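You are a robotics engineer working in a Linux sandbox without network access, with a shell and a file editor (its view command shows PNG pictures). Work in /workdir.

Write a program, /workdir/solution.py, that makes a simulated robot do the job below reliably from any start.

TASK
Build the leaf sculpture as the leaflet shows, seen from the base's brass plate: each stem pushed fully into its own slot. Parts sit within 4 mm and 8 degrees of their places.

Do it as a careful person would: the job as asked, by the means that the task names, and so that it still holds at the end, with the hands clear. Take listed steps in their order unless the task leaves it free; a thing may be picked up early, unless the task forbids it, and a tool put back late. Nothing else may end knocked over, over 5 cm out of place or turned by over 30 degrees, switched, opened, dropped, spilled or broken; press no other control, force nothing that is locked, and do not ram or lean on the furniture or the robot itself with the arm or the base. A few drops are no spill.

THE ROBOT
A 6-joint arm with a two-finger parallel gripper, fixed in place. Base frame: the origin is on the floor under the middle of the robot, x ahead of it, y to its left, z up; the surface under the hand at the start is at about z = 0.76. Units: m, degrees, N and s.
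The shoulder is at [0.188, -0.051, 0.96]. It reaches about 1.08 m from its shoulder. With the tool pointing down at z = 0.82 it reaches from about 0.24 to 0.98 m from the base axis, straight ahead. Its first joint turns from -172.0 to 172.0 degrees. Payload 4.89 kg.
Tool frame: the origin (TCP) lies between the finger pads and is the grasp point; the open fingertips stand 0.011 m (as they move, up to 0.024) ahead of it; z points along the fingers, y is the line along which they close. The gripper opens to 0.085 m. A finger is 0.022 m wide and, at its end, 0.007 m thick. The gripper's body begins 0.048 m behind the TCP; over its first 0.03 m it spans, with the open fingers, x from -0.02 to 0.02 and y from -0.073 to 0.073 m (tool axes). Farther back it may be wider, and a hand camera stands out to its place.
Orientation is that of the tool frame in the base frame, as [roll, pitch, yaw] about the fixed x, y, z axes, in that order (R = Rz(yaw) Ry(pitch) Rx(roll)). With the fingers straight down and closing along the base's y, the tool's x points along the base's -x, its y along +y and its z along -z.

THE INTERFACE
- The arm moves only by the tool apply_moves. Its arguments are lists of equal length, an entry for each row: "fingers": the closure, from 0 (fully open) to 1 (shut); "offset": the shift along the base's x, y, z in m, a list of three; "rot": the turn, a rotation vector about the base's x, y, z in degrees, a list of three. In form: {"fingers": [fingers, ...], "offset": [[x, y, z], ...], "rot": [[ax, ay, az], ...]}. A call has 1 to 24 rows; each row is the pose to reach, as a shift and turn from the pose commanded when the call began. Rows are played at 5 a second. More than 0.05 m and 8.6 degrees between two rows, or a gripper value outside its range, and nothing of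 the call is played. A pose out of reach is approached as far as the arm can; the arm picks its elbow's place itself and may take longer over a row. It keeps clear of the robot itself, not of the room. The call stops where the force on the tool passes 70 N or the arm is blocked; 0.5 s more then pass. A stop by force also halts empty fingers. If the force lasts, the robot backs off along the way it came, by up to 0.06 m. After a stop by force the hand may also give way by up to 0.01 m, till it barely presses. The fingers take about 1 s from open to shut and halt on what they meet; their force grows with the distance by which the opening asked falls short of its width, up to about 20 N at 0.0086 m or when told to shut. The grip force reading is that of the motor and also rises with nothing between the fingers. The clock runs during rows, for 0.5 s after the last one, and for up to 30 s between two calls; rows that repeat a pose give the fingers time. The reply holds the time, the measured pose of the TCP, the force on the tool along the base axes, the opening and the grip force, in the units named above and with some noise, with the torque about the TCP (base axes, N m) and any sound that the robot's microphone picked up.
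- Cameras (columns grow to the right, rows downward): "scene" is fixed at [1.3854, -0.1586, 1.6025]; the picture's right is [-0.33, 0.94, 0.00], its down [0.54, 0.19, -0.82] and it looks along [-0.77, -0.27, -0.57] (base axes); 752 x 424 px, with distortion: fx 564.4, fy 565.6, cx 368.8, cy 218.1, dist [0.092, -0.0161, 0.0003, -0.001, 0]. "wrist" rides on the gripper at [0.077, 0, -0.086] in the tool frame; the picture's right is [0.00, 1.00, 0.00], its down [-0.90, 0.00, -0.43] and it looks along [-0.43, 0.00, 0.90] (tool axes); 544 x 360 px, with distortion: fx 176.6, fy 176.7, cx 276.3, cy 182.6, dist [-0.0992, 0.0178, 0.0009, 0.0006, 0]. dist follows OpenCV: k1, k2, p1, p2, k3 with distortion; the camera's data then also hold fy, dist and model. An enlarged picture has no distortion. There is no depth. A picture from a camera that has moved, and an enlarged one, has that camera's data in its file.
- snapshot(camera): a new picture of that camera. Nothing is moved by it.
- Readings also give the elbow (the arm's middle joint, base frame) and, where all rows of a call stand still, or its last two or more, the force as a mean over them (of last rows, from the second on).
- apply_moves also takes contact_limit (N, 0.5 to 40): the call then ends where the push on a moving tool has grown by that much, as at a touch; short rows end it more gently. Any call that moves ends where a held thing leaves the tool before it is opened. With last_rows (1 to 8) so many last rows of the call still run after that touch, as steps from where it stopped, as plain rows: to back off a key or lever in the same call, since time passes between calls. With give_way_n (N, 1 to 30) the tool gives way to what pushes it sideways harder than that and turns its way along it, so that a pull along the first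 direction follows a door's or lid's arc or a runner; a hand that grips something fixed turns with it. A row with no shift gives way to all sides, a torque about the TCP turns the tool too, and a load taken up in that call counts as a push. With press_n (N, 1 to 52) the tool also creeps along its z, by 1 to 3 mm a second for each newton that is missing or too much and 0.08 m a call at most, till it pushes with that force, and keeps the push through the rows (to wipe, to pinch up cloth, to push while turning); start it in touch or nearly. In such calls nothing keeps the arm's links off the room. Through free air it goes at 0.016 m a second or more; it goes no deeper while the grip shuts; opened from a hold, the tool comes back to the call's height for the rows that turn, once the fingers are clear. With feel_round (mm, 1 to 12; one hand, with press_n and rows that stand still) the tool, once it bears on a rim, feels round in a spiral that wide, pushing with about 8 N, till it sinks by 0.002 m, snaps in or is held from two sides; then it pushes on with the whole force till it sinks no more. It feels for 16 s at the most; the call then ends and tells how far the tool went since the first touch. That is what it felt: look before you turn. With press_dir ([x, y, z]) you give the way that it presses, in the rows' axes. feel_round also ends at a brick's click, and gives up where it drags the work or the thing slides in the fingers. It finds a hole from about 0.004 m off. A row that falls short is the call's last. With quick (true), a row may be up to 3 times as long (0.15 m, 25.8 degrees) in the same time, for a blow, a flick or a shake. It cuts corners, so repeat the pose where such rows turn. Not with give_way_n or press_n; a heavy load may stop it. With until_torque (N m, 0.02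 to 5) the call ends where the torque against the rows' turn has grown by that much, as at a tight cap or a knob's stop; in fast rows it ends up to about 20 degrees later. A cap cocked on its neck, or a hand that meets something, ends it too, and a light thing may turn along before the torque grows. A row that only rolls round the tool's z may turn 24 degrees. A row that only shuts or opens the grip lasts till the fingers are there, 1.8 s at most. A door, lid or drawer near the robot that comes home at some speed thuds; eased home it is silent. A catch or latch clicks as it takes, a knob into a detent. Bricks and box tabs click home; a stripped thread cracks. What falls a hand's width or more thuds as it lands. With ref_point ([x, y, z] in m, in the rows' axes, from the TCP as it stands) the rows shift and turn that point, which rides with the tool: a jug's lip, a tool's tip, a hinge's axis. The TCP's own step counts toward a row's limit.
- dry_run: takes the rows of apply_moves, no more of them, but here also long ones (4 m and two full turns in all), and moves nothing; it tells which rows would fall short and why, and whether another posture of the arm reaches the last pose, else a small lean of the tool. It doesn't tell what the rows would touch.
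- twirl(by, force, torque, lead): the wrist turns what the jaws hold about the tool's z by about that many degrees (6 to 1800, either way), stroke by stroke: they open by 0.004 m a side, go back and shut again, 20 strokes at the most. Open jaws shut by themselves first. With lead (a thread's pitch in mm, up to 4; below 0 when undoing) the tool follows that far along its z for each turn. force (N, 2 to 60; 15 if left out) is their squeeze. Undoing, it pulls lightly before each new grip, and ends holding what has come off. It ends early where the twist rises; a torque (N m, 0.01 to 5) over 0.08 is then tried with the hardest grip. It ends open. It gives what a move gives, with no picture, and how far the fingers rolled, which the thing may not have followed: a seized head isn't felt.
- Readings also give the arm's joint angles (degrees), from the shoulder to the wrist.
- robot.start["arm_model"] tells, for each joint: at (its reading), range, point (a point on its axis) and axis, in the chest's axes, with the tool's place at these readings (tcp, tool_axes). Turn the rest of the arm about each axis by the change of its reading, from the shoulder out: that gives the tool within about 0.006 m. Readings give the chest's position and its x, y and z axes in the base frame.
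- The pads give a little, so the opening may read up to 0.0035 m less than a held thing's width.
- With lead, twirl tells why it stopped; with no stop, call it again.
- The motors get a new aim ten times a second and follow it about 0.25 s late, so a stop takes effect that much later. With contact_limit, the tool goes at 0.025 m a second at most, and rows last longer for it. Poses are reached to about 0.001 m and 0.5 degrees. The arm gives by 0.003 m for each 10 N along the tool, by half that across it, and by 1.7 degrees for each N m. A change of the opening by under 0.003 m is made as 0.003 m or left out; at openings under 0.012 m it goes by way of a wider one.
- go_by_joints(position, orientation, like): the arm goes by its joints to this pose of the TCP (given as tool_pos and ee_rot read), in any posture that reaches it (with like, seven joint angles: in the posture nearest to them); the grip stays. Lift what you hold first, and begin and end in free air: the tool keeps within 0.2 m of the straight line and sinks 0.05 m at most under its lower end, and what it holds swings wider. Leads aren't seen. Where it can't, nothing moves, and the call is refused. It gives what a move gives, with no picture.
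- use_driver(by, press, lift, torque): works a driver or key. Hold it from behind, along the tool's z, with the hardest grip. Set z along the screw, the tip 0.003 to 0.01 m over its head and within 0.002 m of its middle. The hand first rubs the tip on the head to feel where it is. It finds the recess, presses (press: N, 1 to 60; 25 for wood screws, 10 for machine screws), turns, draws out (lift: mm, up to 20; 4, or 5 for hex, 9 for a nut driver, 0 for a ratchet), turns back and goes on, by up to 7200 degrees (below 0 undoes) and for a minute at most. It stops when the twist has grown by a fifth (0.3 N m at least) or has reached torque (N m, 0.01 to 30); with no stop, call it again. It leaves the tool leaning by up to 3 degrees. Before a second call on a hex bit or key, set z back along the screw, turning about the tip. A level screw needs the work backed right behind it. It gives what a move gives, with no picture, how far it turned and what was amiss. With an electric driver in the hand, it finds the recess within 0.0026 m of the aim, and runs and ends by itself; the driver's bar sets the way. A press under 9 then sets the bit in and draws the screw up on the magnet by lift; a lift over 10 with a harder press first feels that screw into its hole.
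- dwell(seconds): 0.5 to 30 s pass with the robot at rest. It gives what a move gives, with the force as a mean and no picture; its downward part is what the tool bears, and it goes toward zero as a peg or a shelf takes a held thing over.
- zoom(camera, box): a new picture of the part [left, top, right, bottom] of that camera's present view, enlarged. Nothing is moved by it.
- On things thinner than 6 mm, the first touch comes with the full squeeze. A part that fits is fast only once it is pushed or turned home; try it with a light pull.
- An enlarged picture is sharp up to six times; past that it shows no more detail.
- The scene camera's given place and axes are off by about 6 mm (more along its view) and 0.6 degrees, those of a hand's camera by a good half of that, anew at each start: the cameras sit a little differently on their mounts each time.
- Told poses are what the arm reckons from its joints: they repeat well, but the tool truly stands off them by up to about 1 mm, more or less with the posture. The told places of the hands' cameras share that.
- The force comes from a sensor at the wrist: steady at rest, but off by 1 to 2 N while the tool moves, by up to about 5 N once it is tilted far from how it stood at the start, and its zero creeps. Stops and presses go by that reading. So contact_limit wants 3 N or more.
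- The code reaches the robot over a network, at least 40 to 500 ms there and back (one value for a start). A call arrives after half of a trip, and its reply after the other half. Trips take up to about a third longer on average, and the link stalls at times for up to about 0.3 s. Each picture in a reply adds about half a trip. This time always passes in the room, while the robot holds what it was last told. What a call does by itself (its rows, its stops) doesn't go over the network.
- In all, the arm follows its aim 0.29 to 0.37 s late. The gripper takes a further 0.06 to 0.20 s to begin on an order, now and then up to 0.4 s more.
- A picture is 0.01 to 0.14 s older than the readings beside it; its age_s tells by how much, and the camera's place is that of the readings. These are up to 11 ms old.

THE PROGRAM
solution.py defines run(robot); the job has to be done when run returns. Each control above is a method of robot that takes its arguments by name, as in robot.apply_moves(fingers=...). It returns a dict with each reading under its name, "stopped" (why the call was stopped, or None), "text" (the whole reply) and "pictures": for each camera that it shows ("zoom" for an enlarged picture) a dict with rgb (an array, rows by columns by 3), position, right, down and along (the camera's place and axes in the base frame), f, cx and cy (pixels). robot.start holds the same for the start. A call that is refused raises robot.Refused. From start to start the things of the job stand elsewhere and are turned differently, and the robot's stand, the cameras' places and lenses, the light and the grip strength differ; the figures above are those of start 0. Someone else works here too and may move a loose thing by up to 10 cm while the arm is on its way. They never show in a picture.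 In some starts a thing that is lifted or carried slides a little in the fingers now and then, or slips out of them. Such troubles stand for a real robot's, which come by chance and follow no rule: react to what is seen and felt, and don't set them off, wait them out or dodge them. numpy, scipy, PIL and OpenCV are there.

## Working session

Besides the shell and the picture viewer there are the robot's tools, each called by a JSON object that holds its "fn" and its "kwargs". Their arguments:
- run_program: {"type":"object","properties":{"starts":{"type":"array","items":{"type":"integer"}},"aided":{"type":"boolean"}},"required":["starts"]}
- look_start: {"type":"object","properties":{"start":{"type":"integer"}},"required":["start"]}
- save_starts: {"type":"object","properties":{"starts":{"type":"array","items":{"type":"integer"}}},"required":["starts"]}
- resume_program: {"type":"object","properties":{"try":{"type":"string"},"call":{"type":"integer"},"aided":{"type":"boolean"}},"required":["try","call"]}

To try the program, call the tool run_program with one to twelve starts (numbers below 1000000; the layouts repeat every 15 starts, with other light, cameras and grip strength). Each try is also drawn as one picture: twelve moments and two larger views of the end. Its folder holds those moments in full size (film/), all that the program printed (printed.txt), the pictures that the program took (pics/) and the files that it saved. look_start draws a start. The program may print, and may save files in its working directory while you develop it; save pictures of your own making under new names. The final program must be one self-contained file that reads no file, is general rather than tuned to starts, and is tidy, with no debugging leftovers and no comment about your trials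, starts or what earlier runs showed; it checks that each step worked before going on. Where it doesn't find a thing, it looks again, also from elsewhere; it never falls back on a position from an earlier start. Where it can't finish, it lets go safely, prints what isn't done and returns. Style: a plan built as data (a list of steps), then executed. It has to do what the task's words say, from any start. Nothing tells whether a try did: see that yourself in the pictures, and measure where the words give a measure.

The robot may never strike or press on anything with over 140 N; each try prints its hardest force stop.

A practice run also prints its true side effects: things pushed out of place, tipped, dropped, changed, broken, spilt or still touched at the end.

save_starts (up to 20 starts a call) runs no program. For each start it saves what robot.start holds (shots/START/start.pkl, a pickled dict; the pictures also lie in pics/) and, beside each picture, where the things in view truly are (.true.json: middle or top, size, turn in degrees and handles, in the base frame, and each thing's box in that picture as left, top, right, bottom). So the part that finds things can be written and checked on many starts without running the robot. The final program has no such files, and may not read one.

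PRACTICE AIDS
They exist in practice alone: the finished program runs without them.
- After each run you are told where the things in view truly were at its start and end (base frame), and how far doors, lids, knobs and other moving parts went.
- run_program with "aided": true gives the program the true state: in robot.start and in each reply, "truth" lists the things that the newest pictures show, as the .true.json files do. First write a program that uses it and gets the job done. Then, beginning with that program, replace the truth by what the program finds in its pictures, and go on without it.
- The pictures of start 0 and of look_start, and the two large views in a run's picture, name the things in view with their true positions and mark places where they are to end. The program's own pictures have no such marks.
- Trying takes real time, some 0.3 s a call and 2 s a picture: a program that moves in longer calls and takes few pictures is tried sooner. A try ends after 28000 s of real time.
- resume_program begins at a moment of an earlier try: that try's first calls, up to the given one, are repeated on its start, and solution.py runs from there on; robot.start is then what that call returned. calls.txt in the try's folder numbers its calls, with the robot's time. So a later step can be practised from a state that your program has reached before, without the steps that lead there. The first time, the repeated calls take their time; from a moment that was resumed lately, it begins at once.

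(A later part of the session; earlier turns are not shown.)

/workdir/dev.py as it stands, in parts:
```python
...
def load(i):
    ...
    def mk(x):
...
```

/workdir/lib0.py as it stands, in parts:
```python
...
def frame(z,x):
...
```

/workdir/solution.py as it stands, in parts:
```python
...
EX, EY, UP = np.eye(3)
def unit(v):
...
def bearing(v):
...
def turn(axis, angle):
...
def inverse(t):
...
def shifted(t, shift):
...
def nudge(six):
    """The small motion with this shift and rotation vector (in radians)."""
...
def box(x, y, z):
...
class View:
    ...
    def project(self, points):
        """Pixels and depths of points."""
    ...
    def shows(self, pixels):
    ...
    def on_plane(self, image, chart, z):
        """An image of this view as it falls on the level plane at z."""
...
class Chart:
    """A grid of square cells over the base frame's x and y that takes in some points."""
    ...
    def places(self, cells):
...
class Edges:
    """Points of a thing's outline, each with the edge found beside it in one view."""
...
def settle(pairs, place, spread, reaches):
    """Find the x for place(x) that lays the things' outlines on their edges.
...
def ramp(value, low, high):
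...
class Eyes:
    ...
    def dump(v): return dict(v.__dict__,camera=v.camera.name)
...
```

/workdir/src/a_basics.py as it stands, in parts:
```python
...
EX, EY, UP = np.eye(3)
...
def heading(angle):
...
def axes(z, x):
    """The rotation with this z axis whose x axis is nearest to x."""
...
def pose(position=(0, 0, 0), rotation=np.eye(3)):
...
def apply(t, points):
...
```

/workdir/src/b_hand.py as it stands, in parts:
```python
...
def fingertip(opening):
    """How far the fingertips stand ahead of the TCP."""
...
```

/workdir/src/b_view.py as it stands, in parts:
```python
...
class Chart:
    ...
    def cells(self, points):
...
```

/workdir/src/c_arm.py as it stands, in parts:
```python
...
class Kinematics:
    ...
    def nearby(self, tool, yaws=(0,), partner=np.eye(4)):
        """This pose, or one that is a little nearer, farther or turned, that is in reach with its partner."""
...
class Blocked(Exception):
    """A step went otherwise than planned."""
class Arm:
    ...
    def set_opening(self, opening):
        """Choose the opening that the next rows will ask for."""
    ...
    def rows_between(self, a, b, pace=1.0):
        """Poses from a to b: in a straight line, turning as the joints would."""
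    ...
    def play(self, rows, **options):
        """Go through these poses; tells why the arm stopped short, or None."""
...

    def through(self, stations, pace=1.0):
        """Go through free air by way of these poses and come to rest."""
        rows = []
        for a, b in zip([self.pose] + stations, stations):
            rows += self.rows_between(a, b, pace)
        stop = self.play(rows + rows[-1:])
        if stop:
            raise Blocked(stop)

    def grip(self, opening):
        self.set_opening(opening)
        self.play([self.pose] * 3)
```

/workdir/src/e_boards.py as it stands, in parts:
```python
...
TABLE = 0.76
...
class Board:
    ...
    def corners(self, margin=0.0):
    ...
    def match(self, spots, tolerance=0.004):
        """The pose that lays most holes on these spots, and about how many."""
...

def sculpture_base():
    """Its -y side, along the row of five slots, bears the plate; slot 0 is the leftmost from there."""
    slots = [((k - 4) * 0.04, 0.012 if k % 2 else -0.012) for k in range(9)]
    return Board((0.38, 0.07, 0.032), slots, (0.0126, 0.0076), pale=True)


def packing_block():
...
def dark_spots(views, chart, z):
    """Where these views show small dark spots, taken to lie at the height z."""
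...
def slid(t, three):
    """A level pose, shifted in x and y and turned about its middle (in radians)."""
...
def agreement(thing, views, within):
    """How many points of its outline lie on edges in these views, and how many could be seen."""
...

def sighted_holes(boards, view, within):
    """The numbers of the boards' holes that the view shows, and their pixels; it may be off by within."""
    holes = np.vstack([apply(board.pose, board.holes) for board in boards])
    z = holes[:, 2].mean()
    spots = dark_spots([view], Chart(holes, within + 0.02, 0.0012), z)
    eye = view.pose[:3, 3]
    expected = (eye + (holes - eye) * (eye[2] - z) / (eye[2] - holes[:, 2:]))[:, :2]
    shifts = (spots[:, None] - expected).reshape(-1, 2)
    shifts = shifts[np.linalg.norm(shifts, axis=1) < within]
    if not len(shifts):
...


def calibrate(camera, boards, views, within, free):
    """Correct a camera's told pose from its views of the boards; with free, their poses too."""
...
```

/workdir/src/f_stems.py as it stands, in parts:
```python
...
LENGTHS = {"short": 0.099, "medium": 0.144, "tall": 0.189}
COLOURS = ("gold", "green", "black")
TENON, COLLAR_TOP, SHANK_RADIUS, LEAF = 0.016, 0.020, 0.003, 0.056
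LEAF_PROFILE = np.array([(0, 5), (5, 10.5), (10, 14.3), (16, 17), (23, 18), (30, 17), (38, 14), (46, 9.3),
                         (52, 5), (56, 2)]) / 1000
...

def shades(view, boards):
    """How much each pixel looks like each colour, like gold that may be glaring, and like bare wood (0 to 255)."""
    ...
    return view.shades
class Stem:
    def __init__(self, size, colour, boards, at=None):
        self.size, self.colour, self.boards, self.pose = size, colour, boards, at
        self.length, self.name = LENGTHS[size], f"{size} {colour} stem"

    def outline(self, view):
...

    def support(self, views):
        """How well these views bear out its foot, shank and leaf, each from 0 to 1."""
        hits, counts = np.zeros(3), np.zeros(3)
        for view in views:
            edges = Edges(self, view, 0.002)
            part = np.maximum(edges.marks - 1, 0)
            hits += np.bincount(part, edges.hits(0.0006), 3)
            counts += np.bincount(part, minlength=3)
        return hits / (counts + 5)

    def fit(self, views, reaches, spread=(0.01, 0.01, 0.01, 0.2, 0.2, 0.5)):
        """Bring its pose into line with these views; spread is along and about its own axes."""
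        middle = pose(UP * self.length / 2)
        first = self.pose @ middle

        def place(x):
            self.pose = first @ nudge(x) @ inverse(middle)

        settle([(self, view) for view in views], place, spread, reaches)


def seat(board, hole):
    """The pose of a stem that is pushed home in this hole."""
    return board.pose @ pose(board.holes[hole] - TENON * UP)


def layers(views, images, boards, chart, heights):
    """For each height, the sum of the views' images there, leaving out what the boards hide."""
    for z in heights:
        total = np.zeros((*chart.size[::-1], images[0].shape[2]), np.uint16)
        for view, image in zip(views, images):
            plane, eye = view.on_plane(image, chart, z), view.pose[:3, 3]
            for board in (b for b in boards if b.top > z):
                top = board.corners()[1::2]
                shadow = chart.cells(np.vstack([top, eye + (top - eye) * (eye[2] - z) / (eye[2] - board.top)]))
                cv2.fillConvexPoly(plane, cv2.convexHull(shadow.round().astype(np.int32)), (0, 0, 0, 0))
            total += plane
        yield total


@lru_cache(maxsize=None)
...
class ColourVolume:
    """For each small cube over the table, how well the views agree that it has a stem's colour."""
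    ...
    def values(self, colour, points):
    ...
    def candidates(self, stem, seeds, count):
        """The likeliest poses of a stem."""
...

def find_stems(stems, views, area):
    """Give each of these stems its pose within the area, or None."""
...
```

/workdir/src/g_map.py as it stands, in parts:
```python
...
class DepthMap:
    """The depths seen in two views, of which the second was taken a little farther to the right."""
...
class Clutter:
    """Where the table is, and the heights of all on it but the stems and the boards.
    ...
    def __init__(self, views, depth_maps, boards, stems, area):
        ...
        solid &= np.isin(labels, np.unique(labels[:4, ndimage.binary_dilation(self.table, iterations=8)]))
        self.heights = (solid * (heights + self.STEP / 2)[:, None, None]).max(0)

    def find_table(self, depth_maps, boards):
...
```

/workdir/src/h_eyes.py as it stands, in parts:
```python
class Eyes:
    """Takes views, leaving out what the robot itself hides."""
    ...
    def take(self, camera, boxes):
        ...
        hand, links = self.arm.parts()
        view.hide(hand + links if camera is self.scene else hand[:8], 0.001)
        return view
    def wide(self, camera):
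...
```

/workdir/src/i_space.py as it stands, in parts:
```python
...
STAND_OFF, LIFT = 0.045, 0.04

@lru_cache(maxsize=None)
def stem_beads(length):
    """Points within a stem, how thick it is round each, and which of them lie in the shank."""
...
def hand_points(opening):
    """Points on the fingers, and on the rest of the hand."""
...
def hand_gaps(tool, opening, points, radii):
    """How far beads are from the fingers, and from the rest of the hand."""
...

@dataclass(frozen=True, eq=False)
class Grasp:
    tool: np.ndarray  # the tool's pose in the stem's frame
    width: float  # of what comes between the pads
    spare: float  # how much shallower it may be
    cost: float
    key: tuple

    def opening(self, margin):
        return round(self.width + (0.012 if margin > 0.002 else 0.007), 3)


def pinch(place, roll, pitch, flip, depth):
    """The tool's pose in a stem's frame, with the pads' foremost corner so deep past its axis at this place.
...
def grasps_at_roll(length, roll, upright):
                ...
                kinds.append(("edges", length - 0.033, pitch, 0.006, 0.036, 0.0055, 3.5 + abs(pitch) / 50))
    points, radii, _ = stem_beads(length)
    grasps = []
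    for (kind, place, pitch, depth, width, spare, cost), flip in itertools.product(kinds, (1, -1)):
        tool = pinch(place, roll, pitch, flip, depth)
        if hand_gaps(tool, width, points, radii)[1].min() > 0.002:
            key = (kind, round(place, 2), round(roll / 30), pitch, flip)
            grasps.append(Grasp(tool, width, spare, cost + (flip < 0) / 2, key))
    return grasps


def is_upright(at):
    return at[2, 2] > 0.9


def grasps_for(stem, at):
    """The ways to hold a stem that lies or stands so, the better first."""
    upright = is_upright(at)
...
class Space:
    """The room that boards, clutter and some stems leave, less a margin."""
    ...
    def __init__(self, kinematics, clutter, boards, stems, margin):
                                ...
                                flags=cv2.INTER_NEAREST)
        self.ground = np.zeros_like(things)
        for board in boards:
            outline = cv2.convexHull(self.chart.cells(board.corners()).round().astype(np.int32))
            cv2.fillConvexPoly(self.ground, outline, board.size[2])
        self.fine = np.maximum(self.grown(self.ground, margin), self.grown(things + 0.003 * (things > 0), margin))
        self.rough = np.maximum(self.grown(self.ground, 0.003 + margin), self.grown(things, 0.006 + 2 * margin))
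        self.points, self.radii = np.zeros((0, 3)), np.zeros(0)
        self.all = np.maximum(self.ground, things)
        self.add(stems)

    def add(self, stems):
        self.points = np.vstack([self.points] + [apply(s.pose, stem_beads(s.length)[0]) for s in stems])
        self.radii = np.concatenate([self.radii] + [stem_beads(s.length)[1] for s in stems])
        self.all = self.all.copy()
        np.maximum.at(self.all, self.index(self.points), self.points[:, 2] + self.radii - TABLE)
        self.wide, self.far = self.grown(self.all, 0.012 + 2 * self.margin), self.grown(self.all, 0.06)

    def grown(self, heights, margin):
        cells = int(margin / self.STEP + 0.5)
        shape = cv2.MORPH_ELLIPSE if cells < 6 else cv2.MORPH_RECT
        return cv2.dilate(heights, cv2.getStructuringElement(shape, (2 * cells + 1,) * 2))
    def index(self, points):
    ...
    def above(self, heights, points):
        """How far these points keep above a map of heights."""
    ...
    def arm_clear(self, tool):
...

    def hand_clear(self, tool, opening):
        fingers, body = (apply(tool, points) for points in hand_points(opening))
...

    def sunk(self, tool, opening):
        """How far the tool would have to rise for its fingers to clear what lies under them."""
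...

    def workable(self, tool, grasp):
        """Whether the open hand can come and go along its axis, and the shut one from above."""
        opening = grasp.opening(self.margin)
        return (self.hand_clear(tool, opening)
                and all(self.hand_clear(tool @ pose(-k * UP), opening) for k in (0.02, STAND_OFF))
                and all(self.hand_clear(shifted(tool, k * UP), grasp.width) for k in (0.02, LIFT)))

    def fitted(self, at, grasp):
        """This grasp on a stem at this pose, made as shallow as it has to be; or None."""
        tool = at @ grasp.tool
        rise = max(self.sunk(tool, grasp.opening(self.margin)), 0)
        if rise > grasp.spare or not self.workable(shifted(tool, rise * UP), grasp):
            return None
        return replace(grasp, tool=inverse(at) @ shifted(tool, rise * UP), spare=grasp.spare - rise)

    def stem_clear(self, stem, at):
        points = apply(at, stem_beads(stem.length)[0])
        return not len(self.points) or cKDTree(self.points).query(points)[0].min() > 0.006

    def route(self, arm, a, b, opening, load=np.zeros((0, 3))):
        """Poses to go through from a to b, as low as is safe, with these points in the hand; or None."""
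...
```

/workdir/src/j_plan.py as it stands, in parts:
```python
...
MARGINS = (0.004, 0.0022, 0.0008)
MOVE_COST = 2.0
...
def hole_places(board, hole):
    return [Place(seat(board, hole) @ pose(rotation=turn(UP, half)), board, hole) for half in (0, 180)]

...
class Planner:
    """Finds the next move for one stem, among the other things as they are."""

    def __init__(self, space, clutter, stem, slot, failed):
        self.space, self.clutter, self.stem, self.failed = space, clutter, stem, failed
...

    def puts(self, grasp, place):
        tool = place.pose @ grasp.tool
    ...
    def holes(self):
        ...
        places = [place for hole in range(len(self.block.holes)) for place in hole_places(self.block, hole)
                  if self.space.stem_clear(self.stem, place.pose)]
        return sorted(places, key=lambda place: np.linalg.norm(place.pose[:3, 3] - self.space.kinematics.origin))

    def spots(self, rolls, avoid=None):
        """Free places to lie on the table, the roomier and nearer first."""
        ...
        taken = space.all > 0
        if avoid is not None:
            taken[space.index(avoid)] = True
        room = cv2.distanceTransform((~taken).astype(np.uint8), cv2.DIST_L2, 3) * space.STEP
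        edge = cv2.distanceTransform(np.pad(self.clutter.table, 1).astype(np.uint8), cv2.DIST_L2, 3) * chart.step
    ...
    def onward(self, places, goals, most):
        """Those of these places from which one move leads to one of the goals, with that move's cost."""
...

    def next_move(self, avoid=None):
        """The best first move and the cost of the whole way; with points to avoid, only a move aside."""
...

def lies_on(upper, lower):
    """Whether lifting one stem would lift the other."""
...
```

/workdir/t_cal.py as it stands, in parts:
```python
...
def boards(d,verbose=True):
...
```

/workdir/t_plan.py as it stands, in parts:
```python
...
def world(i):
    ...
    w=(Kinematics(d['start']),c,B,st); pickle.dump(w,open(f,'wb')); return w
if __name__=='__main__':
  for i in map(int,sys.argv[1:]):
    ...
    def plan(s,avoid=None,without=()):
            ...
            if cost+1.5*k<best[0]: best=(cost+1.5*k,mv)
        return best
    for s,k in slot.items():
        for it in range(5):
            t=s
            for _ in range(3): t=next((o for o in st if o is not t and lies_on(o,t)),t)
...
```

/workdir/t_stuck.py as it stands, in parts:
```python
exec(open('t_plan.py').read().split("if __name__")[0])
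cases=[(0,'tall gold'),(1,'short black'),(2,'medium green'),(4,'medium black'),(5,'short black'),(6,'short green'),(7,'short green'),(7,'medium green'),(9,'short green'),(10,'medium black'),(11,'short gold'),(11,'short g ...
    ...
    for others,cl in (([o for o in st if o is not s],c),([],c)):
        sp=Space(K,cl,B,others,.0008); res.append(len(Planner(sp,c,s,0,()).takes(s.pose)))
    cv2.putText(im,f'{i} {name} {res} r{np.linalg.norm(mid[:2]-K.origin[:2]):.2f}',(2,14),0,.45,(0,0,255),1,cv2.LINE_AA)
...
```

View /workdir/v/a.png

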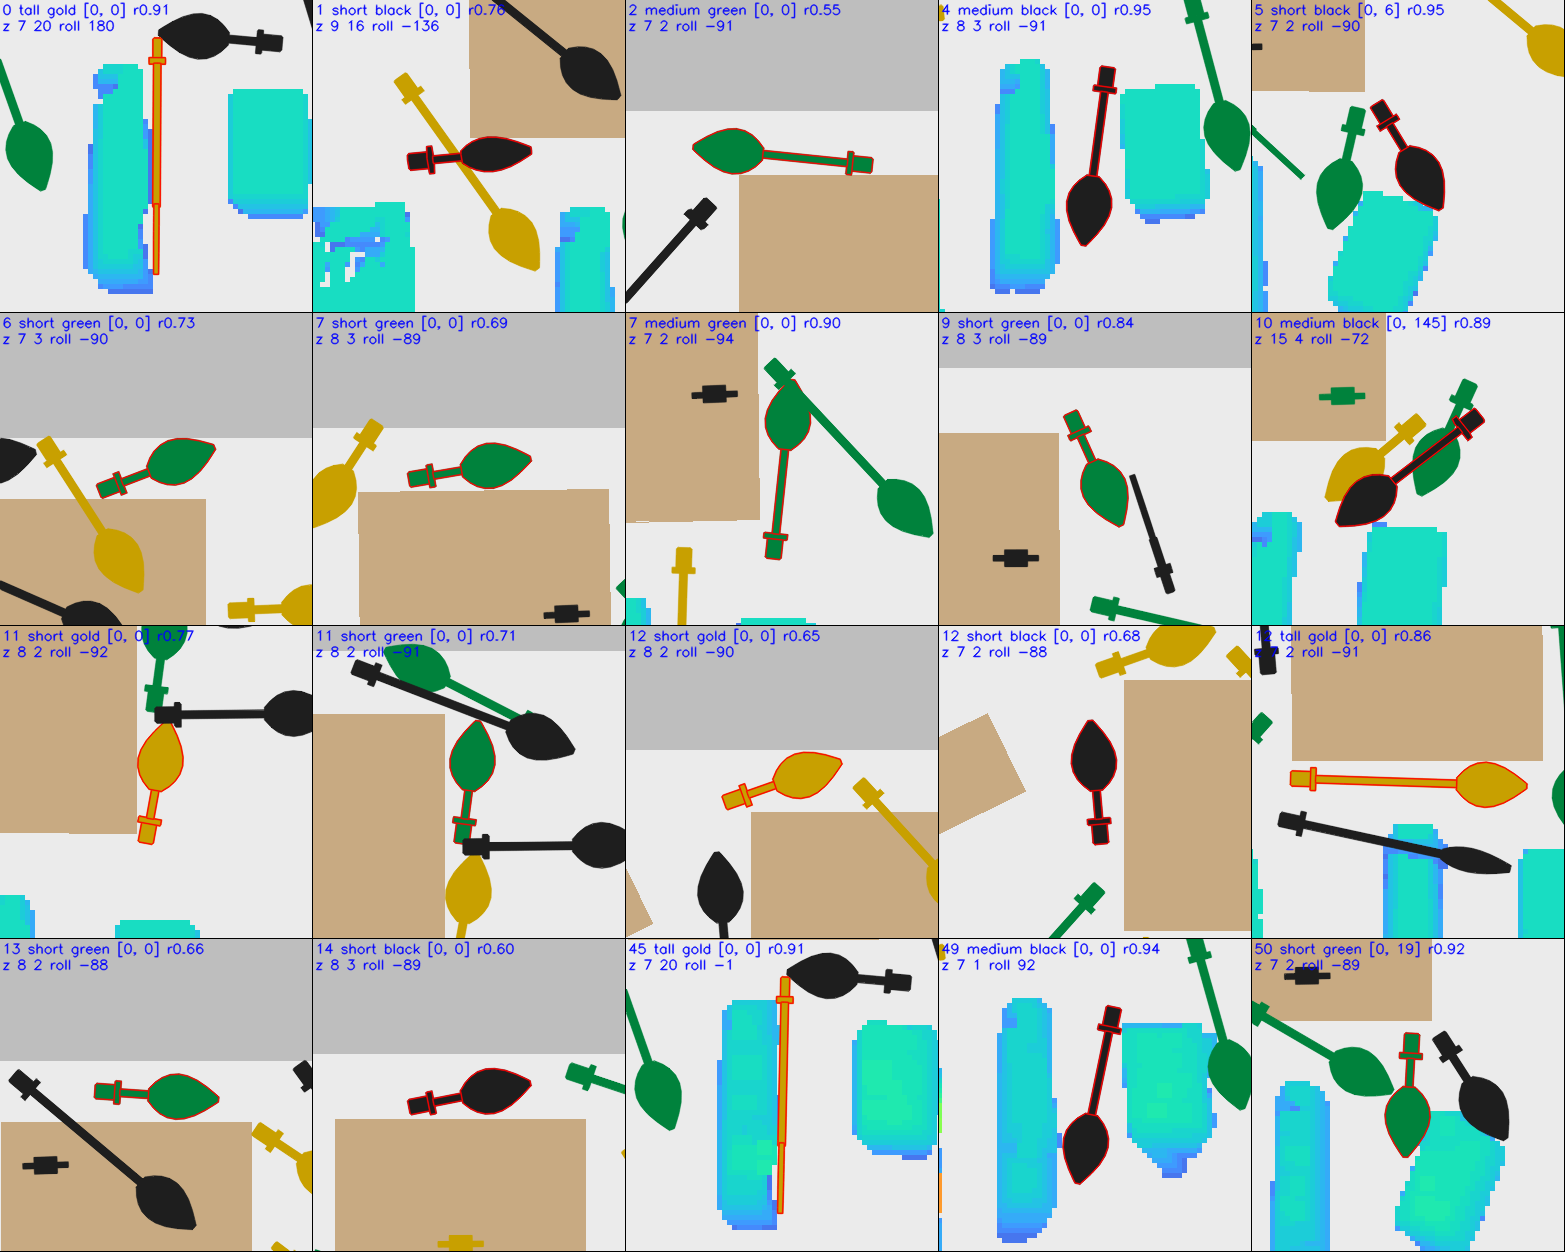

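```bash
cd /workdir && python3 - <<'E'
import re
p='src/i_space.py'; s=open(p).read()
s=s.replace('''@lru_cache(maxsize=None)
def shank_places''','''def flange_pinch(roll, offset, flip):
    """The tool's pose in a stem's frame, to pinch the collar by its faces with the fingertips on the tenon."""
    side, across = heading(roll + 90), heading(roll)
    tips = UP * (TENON + COLLAR_TOP) / 2 + side * (abs(side) @ [0.006, 0.0035, 0]) + across * offset
    return pose(tips + side * fingertip(0.004), axes(-side, flip * across))


@lru_cache(maxsize=None)
def shank_places''')
old=s[s.index("    points, radii, _ = stem_beads(length)\n    grasps = []"):s.index("def is_upright")]
new='''    grasps = []
    for flip in (1, -1):
        grasps += [Grasp(pinch(place, roll, pitch, flip, depth), width, spare, cost + (flip < 0) / 2,
                         (kind, round(place, 2), round(roll / 30), pitch, flip))
                   for kind, place, pitch, depth, width, spare, cost in kinds]
        corner = np.sign(heading(roll + 90)) * [0.009, 0.0065, 0] @ heading(roll)
        for offset in () if upright else (0, 0.009, -0.009):
            if askew < 6 or offset * corner >= 0:
                grasps.append(Grasp(flange_pinch(roll, offset, flip), 0.004, 0.0005, 4.5 + 50 * abs(offset),
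                                    ("flange", offset, round(roll / 30), 0, flip)))
    points, radii, _ = stem_beads(length)
    return [grasp for grasp in grasps if hand_gaps(grasp.tool, grasp.width, points, radii)[1].min() > 0.002]


'''
s=s.replace(old,new)
old=s[s.index("        self.ground = np.zeros_like(things)"):s.index("    def grown(self")]
new='''        ground = np.zeros_like(things)
        for board in boards:
            outline = cv2.convexHull(self.chart.cells(board.corners()).round().astype(np.int32))
            cv2.fillConvexPoly(ground, outline, board.size[2])
        beads = np.vstack([np.zeros((0, 5))] + [
            np.column_stack([apply(s.pose, points), radii, np.full(len(radii), is_upright(s.pose))])
            for s in stems for points, radii, _ in [stem_beads(s.length)]])
        self.beads, tops = beads[:, :3], np.zeros_like(things)
        high = (beads[:, 4] > 0) | (beads[:, 2] > TABLE + 0.05)
        self.points, self.radii = beads[high, :3], beads[high, 3]
        for heights, some in ((tops, beads[high]), (ground, beads[~high])):
            for way in [0 * UP] + [heading(a) for a in range(0, 360, 45)]:
                rims = some[:, :3] + (some[:, 3:4] - self.STEP / 2) * way
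                np.maximum.at(heights, self.index(rims), some[:, 2] + some[:, 3] - TABLE)
        self.fine = self.grown(np.maximum(ground, things + 0.003 * (things > 0)), margin)
        self.rough = np.maximum(self.grown(ground, 0.003 + margin), self.grown(things, 0.006 + 2 * margin))
        self.all = np.max([ground, things, tops], axis=0)
        self.wide, self.far = self.grown(self.all, 0.012 + 2 * margin), self.grown(self.all, 0.06)

'''
s=s.replace(old,new)
s=s.replace("return not len(self.points) or cKDTree(self.points).query(points)[0].min() > 0.006","return not len(self.beads) or cKDTree(self.beads).query(points)[0].min() > 0.006")
open(p,'w').write(s)
E
sed -i 's/res.append(len(Planner(sp,c,s,0,()).takes(s.pose)))/tk=Planner(sp,c,s,0,()).takes(s.pose); res.append(len(tk)); print(i,name,[g.key for g in tk[:2]],len(tk))/; s/for others,cl in (.*$/for others,cl in (([o for o in st if o is not s],c),):/' t_stuck.py
export OMP_NUM_THREADS=1 OPENBLAS_NUM_THREADS=1; timeout 500 python3 t_stuck.py; python3 -c "
import json; t=json.load(open('shots/0/pics/000_scene.true.json'))['things']
for x in t[:5]: print(x)"
```

```text
0 tall gold [('flange', 0.009, 3, 0, 1), ('flange', 0.009, 3, 0, -1)] 10
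1 short black [('flange', 0, 4, 0, 1), ('flange', 0, 4, 0, -1)] 19
2 medium green [('flange', -0.009, 6, 0, 1), ('flange', -0.009, 6, 0, -1)] 6
4 medium black [('flange', -0.009, 6, 0, 1), ('flange', -0.009, 6, 0, -1)] 10
5 short black [] 0
6 short green [('flange', 0.009, 6, 0, 1), ('flange', 0.009, 6, 0, -1)] 6
7 short green [('flange', 0.009, 6, 0, 1), ('flange', 0.009, 6, 0, -1)] 8
7 medium green [] 0
9 short green [('flange', 0, 6, 0, 1), ('flange', 0, 6, 0, -1)] 12
10 medium black [('flange', 0, 7, 0, -1), ('flange', -0.009, 7, 0, -1)] 2
11 short gold [('flange', -0.009, 6, 0, 1), ('flange', -0.009, 6, 0, -1)] 6
11 short green [] 0
12 short gold [('flange', 0, 6, 0, 1), ('flange', 0, 6, 0, -1)] 14
12 short black [('flange', 0, 6, 0, 1), ('flange', 0, 6, 0, -1)] 16
12 tall gold [('flange', 0, 6, 0, 1), ('flange', 0, 6, 0, -1)] 7
13 short green [('flange', 0, 6, 0, 1), ('flange', 0, 6, 0, -1)] 16
14 short black [('flange', 0.009, 6, 0, 1), ('flange', 0.009, 6, 0, -1)] 6
45 tall gold [('flange', 0.009, 9, 0, 1), ('flange', 0.009, 9, 0, -1)] 6
49 medium black [('flange', -0.009, 0, 0, 1), ('flange', -0.009, 0, 0, -1)] 4
50 short green [('flange', 0, 6, 0, 1), ('flange', 0, 6, 0, -1)] 6
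{'name': 'sculpture base', 'centre': [0.026, -0.546, 0.776], 'size': [0.38, 0.07, 0.032], 'yaw': 14.0, 'tilt': 0, 'foot_top_z': [0.76, 0.792], 'box': [383, 138, 414, 215]}
{'name': 'short gold leaf stem', 'centre': [0.693, -0.625, 0.765], 'size': [0.036, 0.013, 0.099], 'yaw': 80.0, 'tilt': 93, 'foot_top_z': [0.756, 0.774], 'box': [250, 313, 284, 350]}
{'name': 'short green leaf stem', 'centre': [0.44, -0.404, 0.765], 'size': [0.036, 0.013, 0.099], 'yaw': 90.0, 'tilt': 93, 'foot_top_z': [0.756, 0.774], 'box': [397, 261, 416, 292]}
{'name': 'short black leaf stem', 'centre': [0.611, -0.663, 0.765], 'size': [0.036, 0.013, 0.099], 'yaw': -95.0, 'tilt': 93, 'foot_top_z': [0.756, 0.774], 'box': [254, 286, 283, 316]}
{'name': 'medium gold leaf stem', 'centre': [0.719, -0.506, 0.765], 'size': [0.036, 0.013, 0.144], 'yaw': -135.0, 'tilt': 92, 'foot_top_z': [0.755, 0.774], 'box': [280, 339, 352, 372]}
```

```bash
cd /workdir && for f in runs/00[6-9]*/printed.txt runs/010*/printed.txt; do echo == $f; cut -c1-330 $f | tail -14; done; cat runs/010*/solution.py | tail -50
```

```text
== runs/006_start13/printed.txt
elbow: [0.0549, 0.0181, 1.3851]
joints allow a turn about the tool's z of: [220.0, -120.0]
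chest position: [0.0002, 0.0, 0.96]
chest axes: [[1.0, -0.0001, 0.0], [0.0001, 1.0, 0.0], [0.0, 0.0, 1.0]]
 5.4 [0.6, -0.3507, 0.9502] [179.6, 0.1, -146.6] F [-0.4, 0.2, -0.2] T [-0.03, -0.03, 0.02] w 0.0851 0.0 [-45.1, 23.8, 0.0, 89.6, 113.1, 89.8, -78.5]
 7.5 [0.5997, -0.3502, 0.9493] [179.7, 0.1, -146.6] F [-0.5, 0.3, -0.1] T [-0.04, -0.03, 0.01] w 0.0851 0.1 [-45.1, 23.7, 0.0, 89.9, 113.4, 89.8, -78.4]
1.056333303451538
 10.9 [0.5997, -0.3502, 0.9494] [179.7, 0.1, -146.6] F [-0.5, 0.1, -0.3] T [-0.01, -0.05, 0.02] w 0.0217 0.1 [-45.1, 23.7, 0.0, 89.9, 113.4, 89.8, -78.4]
1.0719428062438965
 13.8 [0.5997, -0.3501, 0.9493] [179.7, 0.1, -146.6] F [-0.7, 0.1, -0.4] T [-0.02, -0.07, 0.02] w 0.0 28.4 [-45.1, 23.7, 0.0, 89.9, 113.4, 89.8, -78.4]
0.7301504611968994
 17.4 [0.5997, -0.3499, 0.9504] [-179.8, 0.0, 123.3] F [0.0, 0.1, 0.1] T [-0.01, 0.0, -0.01] w 0.0 28.3 [-44.9, 23.6, 0.0, 90.0, 113.6, 90.2, 11.8]
 25.5 [0.2802, -0.5795, 0.9503] [-179.8, 26.1, 90.1] F [0.6, 0.0, 0.2] T [0.02, 0.11, -0.06] w 0.0847 0.0 [-79.8, 14.9, 0.0, 114.0, 154.7, 94.7, 9.1]
1.82 times; it has an f, cx and cy of its own dict_keys(['stopped', 'text', '1.82 times; it has an f, cx and cy of its own', 'truth', 'pictures']) {'position': array([ 0.2805, -0.4723,  0.9936]), 'right': array([ 1.0e+00,  5.0e-04, -3.2e-03]), 'down': array([ 0.0029, -0.6197,  0.7849]), 'along': array([-0.0016, -0.7849, -0.6197]
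== runs/007_start13/printed.txt
  File "solution.py", line 83, in run
    b.joints(p+[0,0,0.1],R); b.move(p,R,hold=2); b.st()
    ~~~~~~~~^^^^^^^^^^^^^^^
  File "solution.py", line 45, in joints
    return s.keep(s.r.go_by_joints(position=list(map(float,p)),orientation=list(Rot.from_matrix(R).as_euler('xyz',degrees=True)),**kw))
                  ~~~~~~~~~~~~~~~~^^^^^^^^^^^^^^^^^^^^^^^^^^^^^^^^^^^^^^^^^^^^^^^^^^^^^^^^^^^^^^^^^^^^^^^^^^^^^^^^^^^^^^^^^^^^^^^^^^^^
           ~~~~~~~~~~~~^^
Refused: it found no way there; nothing moved
== runs/008_start13/printed.txt
q [-98.  16.  94.  86.  80.  22.]
Traceback (most recent call last):
  File "solution.py", line 120, in run
    travel(b,tcp+[0,0,0.2],R); b.move(tcp+[0,0,0.012],R,hold=2); b.st('above')
    ~~~~~~^^^^^^^^^^^^^^^^^^^
  File "solution.py", line 90, in travel
    p0,R0=b.pose(); q0=ik(p0,R0); q1=ik(np.array(p,float),R); print('q',q1.round(0))
                                                                        ^^^^^^^^
AttributeError: 'NoneType' object has no attribute 'round'
== runs/009_start13/printed.txt
lift 19.2 [0.7577, -0.3803, 0.9361] [-180.0, 0.1, 123.4] F [-0.4, -0.1, -1.0] T [0.04, -0.04, 0.01] w 0.0061 33.0 [-38.3, 44.9, 0.0, 57.4, 102.4, 90.1, 18.3]
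q [-65.   7. 110. 116.  90. 115.]
down 25.9 [0.3904, -0.3998, 0.787] [-179.8, 0.0, -0.1] F [0.0, 0.2, -0.7] T [-0.04, 0.0, -0.01] w 0.0061 32.0 [-65.5, 24.1, 0.0, 120.4, 144.3, 89.9, 114.6]
q [-88.  12. 134. 148.  45.  93.]
above 33.8 [0.3809, -0.3994, 0.7963] [179.8, -45.1, 0.1] F [0.0, 0.1, 0.5] T [-0.03, 0.0, 0.03] w 0.0239 0.0 [-87.8, 27.0, 0.0, 136.5, 165.9, 44.9, 93.2]
stopped stopped in row 7: the force on the tool changed by as much as was asked; the commanded pose now lies on the row's line, as far along as the tool got
touch 36.1 [0.3811, -0.3997, 0.7856] [179.8, -45.2, 0.1] F [0.6, 0.7, 1.5] T [-0.07, 0.06, -0.04] w 0.0239 0.0 [-87.8, 29.1, 0.0, 136.5, 168.0, 44.9, 93.2]
corner [ 0.39029239 -0.3997      0.76085126]
rest 37.5 [0.3811, -0.3997, 0.7856] [179.8, -45.1, 0.1] F [0.5, 0.2, 0.8] T [-0.03, 0.05, 0.0] w 0.0239 0.1 [-87.8, 29.1, 0.0, 136.5, 168.0, 44.9, 93.2]
corner [ 0.39029239 -0.3997      0.76085126]
back 39.0 [0.3812, -0.3996, 0.7864] [179.8, -45.1, 0.1] F [0.3, -0.1, 0.9] T [0.01, 0.06, 0.03] w 0.0239 0.1 [-87.8, 28.9, 0.0, 136.5, 167.8, 44.9, 93.2]
corner [ 0.39039239 -0.3996      0.76165126]
shut 41.4 [0.3812, -0.3997, 0.7863] [179.8, -45.1, 0.1] F [0.3, 0.2, 0.4] T [-0.04, 0.02, -0.02] w 0.0061 33.4 [-87.8, 28.9, 0.0, 136.5, 167.8, 44.9, 93.2]
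lift 43.6 [0.3811, -0.3997, 0.8863] [179.8, -45.1, 0.1] F [0.0, 0.5, -0.3] T [-0.07, -0.02, -0.02] w 0.0061 33.5 [-87.8, 11.4, 0.0, 134.3, 148.2, 44.9, 93.2]
== runs/010_start13/printed.txt
 60.7 [0.2006, -0.4466, 0.8486] [180.0, 46.5, 57.3] F [1.6, -0.5, -1.7] T [-0.01, 0.22, -0.2] w 0.0061 33.2 [-72.4, 26.1, 0.0, 141.2, 201.2, 124.0, 39.7]
   tip [-0.0005 -0.0006 -0.0084] []
 62.1 [0.2007, -0.4468, 0.8472] [180.0, 46.5, 57.3] F [2.1, -0.5, -1.3] T [0.04, 0.23, -0.25] w 0.0061 33.0 [-72.4, 26.4, 0.0, 141.2, 201.5, 124.0, 39.7]
   tip [-0.0004 -0.0008 -0.0098] []
 63.5 [0.2005, -0.4467, 0.8452] [180.0, 46.5, 57.3] F [1.6, -0.6, -1.5] T [0.05, 0.22, -0.21] w 0.0061 33.3 [-72.4, 26.8, 0.0, 141.2, 201.9, 124.0, 39.7]
   tip [-0.0006 -0.0007 -0.0118] []
 65.5 [0.201, -0.4463, 0.8431] [-179.9, 46.6, 57.3] F [0.6, -0.8, -0.8] T [0.0, 0.26, -0.21] w 0.0061 33.0 [-72.2, 27.3, 0.0, 141.2, 202.4, 124.2, 39.8]
   tip [-0.0001 -0.0003 -0.0139] []
 67.0 [0.201, -0.4463, 0.8425] [179.9, 46.7, 57.2] F [0.7, -0.2, 3.4] T [0.01, 0.21, -0.2] w 0.0061 33.4 [-72.2, 27.6, 0.0, 141.2, 202.8, 124.2, 39.8]
   tip [-0.0001 -0.0003 -0.0145] []
 68.4 [0.2008, -0.4461, 0.8424] [179.8, 46.9, 57.1] F [0.6, -0.1, 6.8] T [-0.07, 0.29, -0.23] w 0.0061 33.2 [-72.2, 27.7, 0.0, 141.2, 203.2, 124.3, 39.8]
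   tip [-0.0003 -0.0001 -0.0146] []
 69.8 [0.2008, -0.4464, 0.8422] [179.9, 47.2, 57.0] F [-1.6, 0.8, 12.4] T [-0.1, 0.37, -0.27] w 0.0061 33.0 [-72.0, 28.0, 0.0, 141.1, 203.4, 124.7, 39.9]
   tip [-0.0003 -0.0004 -0.0148] []
    W=w1+0.134*a+0.1*n
    return W+0.2422*z,np.column_stack([x,np.cross(z,x),z])
def ik(p,R):
    z=R[:,2]; W=p-0.2422*z-ORG
    q1=np.degrees(np.arctan2(W[1],W[0])-np.arcsin(0.134/np.hypot(W[0],W[1])))
    u=hd(q1);a=hd(q1+90); n=unit(np.cross(z,a)); m=np.cross(a,n)
    w=W-0.1*n; ru,rz=w@u,w[2]
    c=(ru*ru+rz*rz-0.425**2-0.392**2)/(2*0.425*0.392)
    if abs(c)>1: return None
    q3=np.arccos(c); q2=np.arctan2(ru,rz)-np.arctan2(0.392*np.sin(q3),0.425+0.392*np.cos(q3))
    ph=np.arctan2(-n[2],n@u)
    q5=90+np.degrees(np.arctan2(np.cross(m,z)@-n,m@z))
    q6=np.degrees(np.arctan2(np.cross(-n,R[:,0])@z,-n@R[:,0]))
    return np.array([q1,np.degrees(q2),np.degrees(q3),np.degrees(q2+q3-ph),q5,q6])
def travel(b,p,R,**kw):
    p0,R0=b.pose(); q0=ik(p0,R0); q1=ik(np.array(p,float),R); print('q',q1.round(0))
    n=1
    while True:
        path=[]
        for t in np.arange(0,n+1)/n:
            path.append((p0+(p-p0)*t,fk(q0+(q1-q0)*t)[1]))
        if all(np.linalg.norm(a[0]-c[0])<0.045 and np.degrees(Rot.from_matrix(a[1]@c[1].T).magnitude())<8 for a,c in zip(path,path[1:])): break
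        n+=1
    path=path+[path[-1]]
    i=0
    while i<len(path)-1:
        seg=path[i+1:i+19]; pr,Rr=path[i]
        b.keep(b.r.apply_moves(fingers=[b.f]*len(seg),offset=[list(s[0]-pr) for s in seg],rot=[list(Rot.from_matrix(s[1]@Rr.T).as_rotvec(degrees=True)) for s in seg],**kw))
        if b.last['stopped']: print('stopped',b.last['stopped']); return
        i+=len(seg)
def wz(b,zm,c=(276,182)):
    r=b.r.zoom(camera='wrist',box=[c[0]-272/zm,c[1]-180/zm,c[0]+272/zm,c[1]+180/zm]); b.log.append(r); return r['pictures']['zoom']
def run(robot):
    b=B(robot); b.f=1; sc=b.snap('scene')
    p,R=b.pose()
    d=unit([-1,0,-0.035]); Rs=frame(d,[0,1,0]); tip=np.array([0.375,-0.4,0.8648])-d*0.072
    Rts=R.T@Rs; pts=R.T@(tip-p); print(pts)
    slot=np.array([0.183,-0.474,0.792])+hd(57)*0.012
    for s in (1,-1):
        Rg=frame(Z,hd(147)*s)@Rts.T
        if Rg[:,2]@hd(57)<0: break
    at=lambda h: slot+Z*h-Rg@pts
    b.move(p+[0,0,0.1])
    travel(b,at(0.12),Rg); b.move(at(0.004),Rg,hold=2); b.st('above'); print(b.pose()[0]-at(0))
    wz(b,4,(276,150)); b.zoomat('scene',sc,slot,8)
    for i in range(12):
        b.rel([0,0,-0.002],n=1,hold=2); b.st(); print('   tip',(b.pose()[0]-at(0)).round(4), [l for l in b.last['text'].split('\n') if 'sound' in l or 'click' in l])
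        if i in(3,7,11): wz(b,4,(276,150)); b.zoomat('scene',sc,slot+Z*0.03,4)
        if abs(b.last['ft_force'][2])>25: break
    b.save()
```

```bash
cd /workdir && for d in runs/013_start15 runs/013_start26 runs/015_start30 runs/015_start41 runs/016_start45 runs/016_start56; do echo $d $(ls $d/pics/*.png | wc -l) $(stat -c %y $d/solution.py | cut -c12-19) $(stat -c %y $d/pics/001*.png | cut -c12-19) $(stat -c %y $d/data.pkl | cut -c12-19) $(stat -c %y $d/film.png | cut -c12-19) $(tail -1 $d/calls.txt | cut -c1-60); done; df -h /workdir | tail -1; du -sh runs; free -g | head -2; nproc
```

```text
runs/013_start15 36 07:12:13 00:00:00 07:12:50 00:00:00 43 30.9 s zoom
runs/013_start26 34 07:11:52 00:00:00 07:12:33 00:00:00 42 31.5 s zoom
runs/015_start30 76 07:34:07 00:00:00 07:35:33 00:00:00 93 78.3 s zoom
runs/015_start41 76 07:33:49 00:00:00 07:35:03 00:00:00 93 53.8 s zoom
runs/016_start45 76 07:43:29 00:00:00 07:44:46 00:00:00 93 55.9 s zoom
runs/016_start56 76 07:43:29 00:00:00 07:44:44 00:00:00 93 52.3 s zoom
/dev/vda        252G  3.0G   79G   4% /
1.6G	runs
               total        used        free      shared  buff/cache   available
Mem:               3           0           3           0           0           3
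2
```

```bash
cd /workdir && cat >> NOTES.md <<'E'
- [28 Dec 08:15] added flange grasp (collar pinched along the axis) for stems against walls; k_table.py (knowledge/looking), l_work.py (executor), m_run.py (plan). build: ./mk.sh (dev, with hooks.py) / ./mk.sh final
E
python3 - <<'E'
def sub(p,old,new,count=1):
    s=open(p).read(); assert old in s,(p,old); open(p,'w').write(s.replace(old,new,count))
def between(p,a,b,new):
    s=open(p).read(); i=s.index(a); j=s.index(b,i) if b else len(s); open(p,'w').write(s[:i]+new+s[j:])

# arm
between('src/c_arm.py','    def through(self','',
'''    def through(self, stations, pace=1.0):
        """Go through free air by way of these poses and come to rest."""
        rows = []
        for a, b in zip([self.pose] + stations, stations):
            if not np.allclose(a, b, atol=1e-4):
                rows += self.rows_between(a, b, pace) + [b]
        stop = self.play(rows)
        if stop:
            raise Blocked(stop)

    def feel(self, near, far, limit):
        """Go to one pose and creep on to the other, but stop at a touch; tells whether there was one."""
        rows = self.rows_between(self.pose, near, 0.15) + self.rows_between(near, far, 0.025)
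        return self.play(rows + rows[-1:], contact_limit=limit) is not None

    def grip(self, opening):
        self.set_opening(opening)
        self.play([self.pose] * 2)


''')

# boards
sub('src/e_boards.py','''def sculpture_base():''','''    def trace(self, views):
        """The pose near its last one at which these views show a pale rectangle of its size."""
        chart = Chart(self.pose[:3, 3], 0.36, 0.003)
        pale = np.zeros(chart.size[::-1], np.float32)
        for view in views:
            r, _, b = np.moveaxis(np.log((view.rgb + np.float32(8)) / (view.camera.table_colour + 8)), -1, 0)
            pale += view.on_plane((ramp(b - r, 0.1, 0.3) * ramp(b, -0.3, 0) - 0.5) * view.clear, chart, self.top)
        cells = (np.indices((141, 141)).T - 70) * chart.step
        trials = []
        for angle in range(-60, 61, 2):
            rotation = turn(UP, angle) @ self.pose[:3, :3]
            outside = (abs(cells @ rotation[:2, :2]) - self.size[:2] / 2).max(2)
            pattern = np.float32(outside < 0) - (abs(outside - 0.0075) < 0.0075)
            _, score, _, cell = cv2.minMaxLoc(cv2.matchTemplate(pale, pattern, cv2.TM_CCORR))
            trials.append((score, pose([*chart.places(np.add(cell, 70)), self.top], rotation)))
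        return max(trials, key=lambda trial: trial[0])[1]


def sculpture_base():''')
s=open('src/e_boards.py').read().replace("        return best\n\n\n    def trace","        return best\n\n    def trace"); open('src/e_boards.py','w').write(s)
sub('src/e_boards.py','''def sighted_holes(''','''def register(board, views, reaches, play):
    """Bring a board and these views into line; play is about how far the board may have shifted."""
    first, told = board.pose, [view.told for view in views]

    def place(x):
        board.pose = slid(first, x)
        for k, view in enumerate(views, 1):
            view.told = shifted(told[k - 1], x[3 * k:3 * k + 3])

    settle([(board, view) for view in views], place, [play, play, 4 * play] + [0.0005] * 3 * len(views), reaches)
    hits, seen = agreement(board, views, 0.0008)
    return hits / (seen + 5)


def sighted_holes(''')

# stems
sub('src/f_stems.py','''        self.length, self.name = LENGTHS[size], f"{size} {colour} stem"
''','''        self.length, self.name = LENGTHS[size], f"{size} {colour}"
        self.slot, self.failed = None, set()

    @property
    def beads(self):
        return apply(self.pose, stem_beads(self.length)[0])

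    def shift_from(self, other):
        """How far its ends lie from where they would be at another pose."""
        ends = [0 * UP, self.length * UP]
        return np.linalg.norm(apply(self.pose, ends) - apply(other, ends), axis=1).max()

    def hole_in(self, board):
        """The number of the hole that it stands in, or None."""
        if self.pose is None or not is_upright(self.pose):
            return None
        misses = apply(inverse(board.pose), self.pose[:3, 3]) + TENON * UP - board.holes
        return next(iter(np.flatnonzero(np.all(abs(misses) < [0.005, 0.005, 0.012], axis=1))), None)

    def is_home(self):
        """Whether it stands upright and fully down in its slot."""
        if self.slot is None or self.hole_in(self.boards[0]) != self.slot:
            return False
        off = inverse(seat(self.boards[0], self.slot)) @ self.pose
        return off[2, 3] < 0.002 and off[2, 2] > 0.997 and abs(off[0, 0]) > 0.95
''')
between('src/f_stems.py','    def support(self','def seat(',
'''    def support(self, views):
        """How well these views bear out its foot, shank and leaf, from 0 to 1."""
        hits, counts = np.zeros(3), np.zeros(3)
        for view in views:
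            edges = Edges(self, view, 0.002)
            part = np.maximum(edges.marks - 1, 0)
            hits += np.bincount(part, edges.hits(0.0006), 3)
            counts += np.bincount(part, minlength=3)
        shares = (hits + 1) / (counts + 6)
        return 0.7 * shares.mean() + 0.3 * shares.min()

    def fit(self, views, spread=(0.01, 0.01, 0.01, 0.2, 0.2, 0.5), pivot=None):
        """Bring its pose into line with these views and tell how well they bear it out.

        spread is how far it may be off, along its own axes and about them at the pivot.
        """
        middle = pose(UP * (self.length / 2 if pivot is None else pivot))
        first = self.pose @ middle

        def place(x):
            self.pose = first @ nudge(x) @ inverse(middle)

        settle([(self, view) for view in views], place, spread, (0.004, 0.003, 0.002, 0.0015, 0.001))
        return self.support(views)

    def fit_from(self, guesses, views, **options):
        """Fit it from each guess till one is good; tells whether any held, and else keeps the first."""
        best = SEEN, guesses[0]
        for self.pose in guesses:
            best = max(best, (self.fit(views, **options), self.pose), key=lambda trial: trial[0])
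            if best[0] > WELL_SEEN:
                break
        self.pose = best[1]
        return best[0] > SEEN


def is_upright(at):
    return at[2, 2] > 0.9


''')
sub('src/f_stems.py','LEAF_PROFILE = np.array','SEEN, WELL_SEEN = 0.33, 0.55\nLEAF_PROFILE = np.array')
between('src/f_stems.py','def find_stems(','',
'''def find_stems(stems, views, area, known=()):
    """Give each of these stems its pose within the area, or None; the known stems are elsewhere."""
    volume = ColourVolume(views, stems[0].boards, area)
    for colour in COLOURS:
        group, choices = [stem for stem in stems if stem.colour == colour], []
        others = [(stem, stem.pose) for stem in known if stem.colour == colour]
        seeds = volume.seeds(colour)
        for stem in group:
            choices.append([(SEEN, None)])
            last = [] if stem.pose is None else [stem.pose]
            for stem.pose in last + volume.standing(stem) + volume.candidates(stem, seeds, 5):
                near = [view for view in views if view.shows(view.project(stem.beads)[0]).any()]
                if near:
                    choices[-1].append((stem.fit(near), stem.pose))

        def distinct(choice):
            placed = others + [(stem, at) for stem, (_, at) in zip(group, choice) if at is not None]
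            ends = [apply(at, [UP * 0.01, UP * (stem.length - 0.03)]) for stem, at in placed]
            return all(np.linalg.norm(a - b, axis=1).min() > 0.008 for a, b in itertools.combinations(ends, 2))

        best = max(filter(distinct, itertools.product(*choices)), key=lambda choice: sum(c[0] for c in choice),
                   default=[(SEEN, None)] * len(group))
        for stem, (stem.quality, stem.pose) in zip(group, best):
            pass


''')
# move stem_beads to f_stems
s=open('src/i_space.py').read()
i=s.index('@lru_cache(maxsize=None)\ndef stem_beads'); j=s.index('@lru_cache(maxsize=None)\ndef hand_points')
beads=s[i:j]; s=s[:i]+s[j:]
s=s.replace('def is_upright(at):\n    return at[2, 2] > 0.9\n\n\n','')
open('src/i_space.py','w').write(s)
sub('src/f_stems.py','def shades(view',beads+'def shades(view')

sub('src/g_map.py','''        self.heights = (solid * (heights + self.STEP / 2)[:, None, None]).max(0)''',
'''        self.heights = (solid * (heights + self.STEP / 2)[:, None, None]).max(0)
        self.heights *= ndimage.binary_dilation(self.table, iterations=15)''')
sub('src/h_eyes.py','hand[:8]','hand[:9]')

# space
p='src/i_space.py'
sub(p,'''    key: tuple
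''','''    key: tuple
    grounded: bool = False  # whether the fingertips are to go down till they touch
''')
sub(p,'''(kind, round(place, 2), round(roll / 30), pitch, flip))''','''(kind, round(place / 0.025), round(roll / 90), pitch, flip))''')
sub(p,'''("flange", offset, round(roll / 30), 0, flip)))''','''("flange", offset, round(roll / 90), 0, flip), grounded=True))''')
between(p,'    def hand_clear(','    def sunk(',
'''    def hand_clear(self, tool, opening, upwards=0.0):
        """Whether there is room for the hand at this pose, and for so far above it."""
        fingers, body = (apply(tool, points) for points in hand_points(opening))
        if self.above(self.fine, fingers) < 0 or self.above(self.rough, body) < 0.003 + self.margin:
            return False
        rises = np.arange(0, upwards + 0.001, 0.012)
        points = (self.points - rises[:, None, None] * UP).reshape(-1, 3)
        near = np.linalg.norm(points - apply(tool, -0.07 * UP), axis=1) < 0.14
        if near.any():
            fingers, body = hand_gaps(tool, opening, points[near], np.tile(self.radii, len(rises))[near])
            if fingers.min() < self.margin or body.min() < self.margin + 0.001:
                return False
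        return self.arm_clear(tool)

''')
between(p,'    def workable(','    def stem_clear(',
'''    def workable(self, tool, grasp):
        """Whether the open hand can come and go along its axis, and the shut one from above."""
        opening = grasp.opening(self.margin)
        return (all(self.hand_clear(tool @ pose(-k * UP), opening) for k in (0, STAND_OFF / 2, STAND_OFF))
                and self.arm_clear(shifted(tool, LIFT * UP))
                and self.hand_clear(tool, grasp.width, 0.16)
                and self.hand_clear(tool @ pose(-STAND_OFF * UP), opening, 0.16))

    def fitted(self, at, grasp):
        """This grasp on a stem at this pose, made as shallow as it has to be; or None."""
        tool = at @ grasp.tool
        rise = max(self.sunk(tool, grasp.opening(self.margin)), 0)
        if rise > grasp.spare or not self.workable(shifted(tool, rise * UP), grasp):
            return None
        return replace(grasp, tool=inverse(at) @ shifted(tool, rise * UP), grounded=grasp.grounded or rise > 0)

''')
sub(p,'''    def stem_clear(self, stem, at):
        points = apply(at, stem_beads(stem.length)[0])
        return not len(self.beads) or cKDTree(self.beads).query(points)[0].min() > 0.006
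''','''    def stem_clear(self, stem, at):
        """Whether a stem can be lowered to stand at this pose."""
        points = apply(at, stem_beads(stem.length)[0])[:, :2]
        return not len(self.beads) or cKDTree(self.beads[:, :2]).query(points)[0].min() > 0.006
''')
sub(p,"def route(self, arm, a, b, opening, load=np.zeros((0, 3))):","def route(self, arm, a, b, opening, load):")

# planner
p='src/j_plan.py'
between(p,'@dataclass\nclass Place','@dataclass\nclass Move','''@dataclass
class Place:
    """A stem's pose on the table, or in a board's frame."""
    at: np.ndarray
    board: Board = None

    @property
    def pose(self):
        return self.board.pose @ self.at if self.board else self.at


''')
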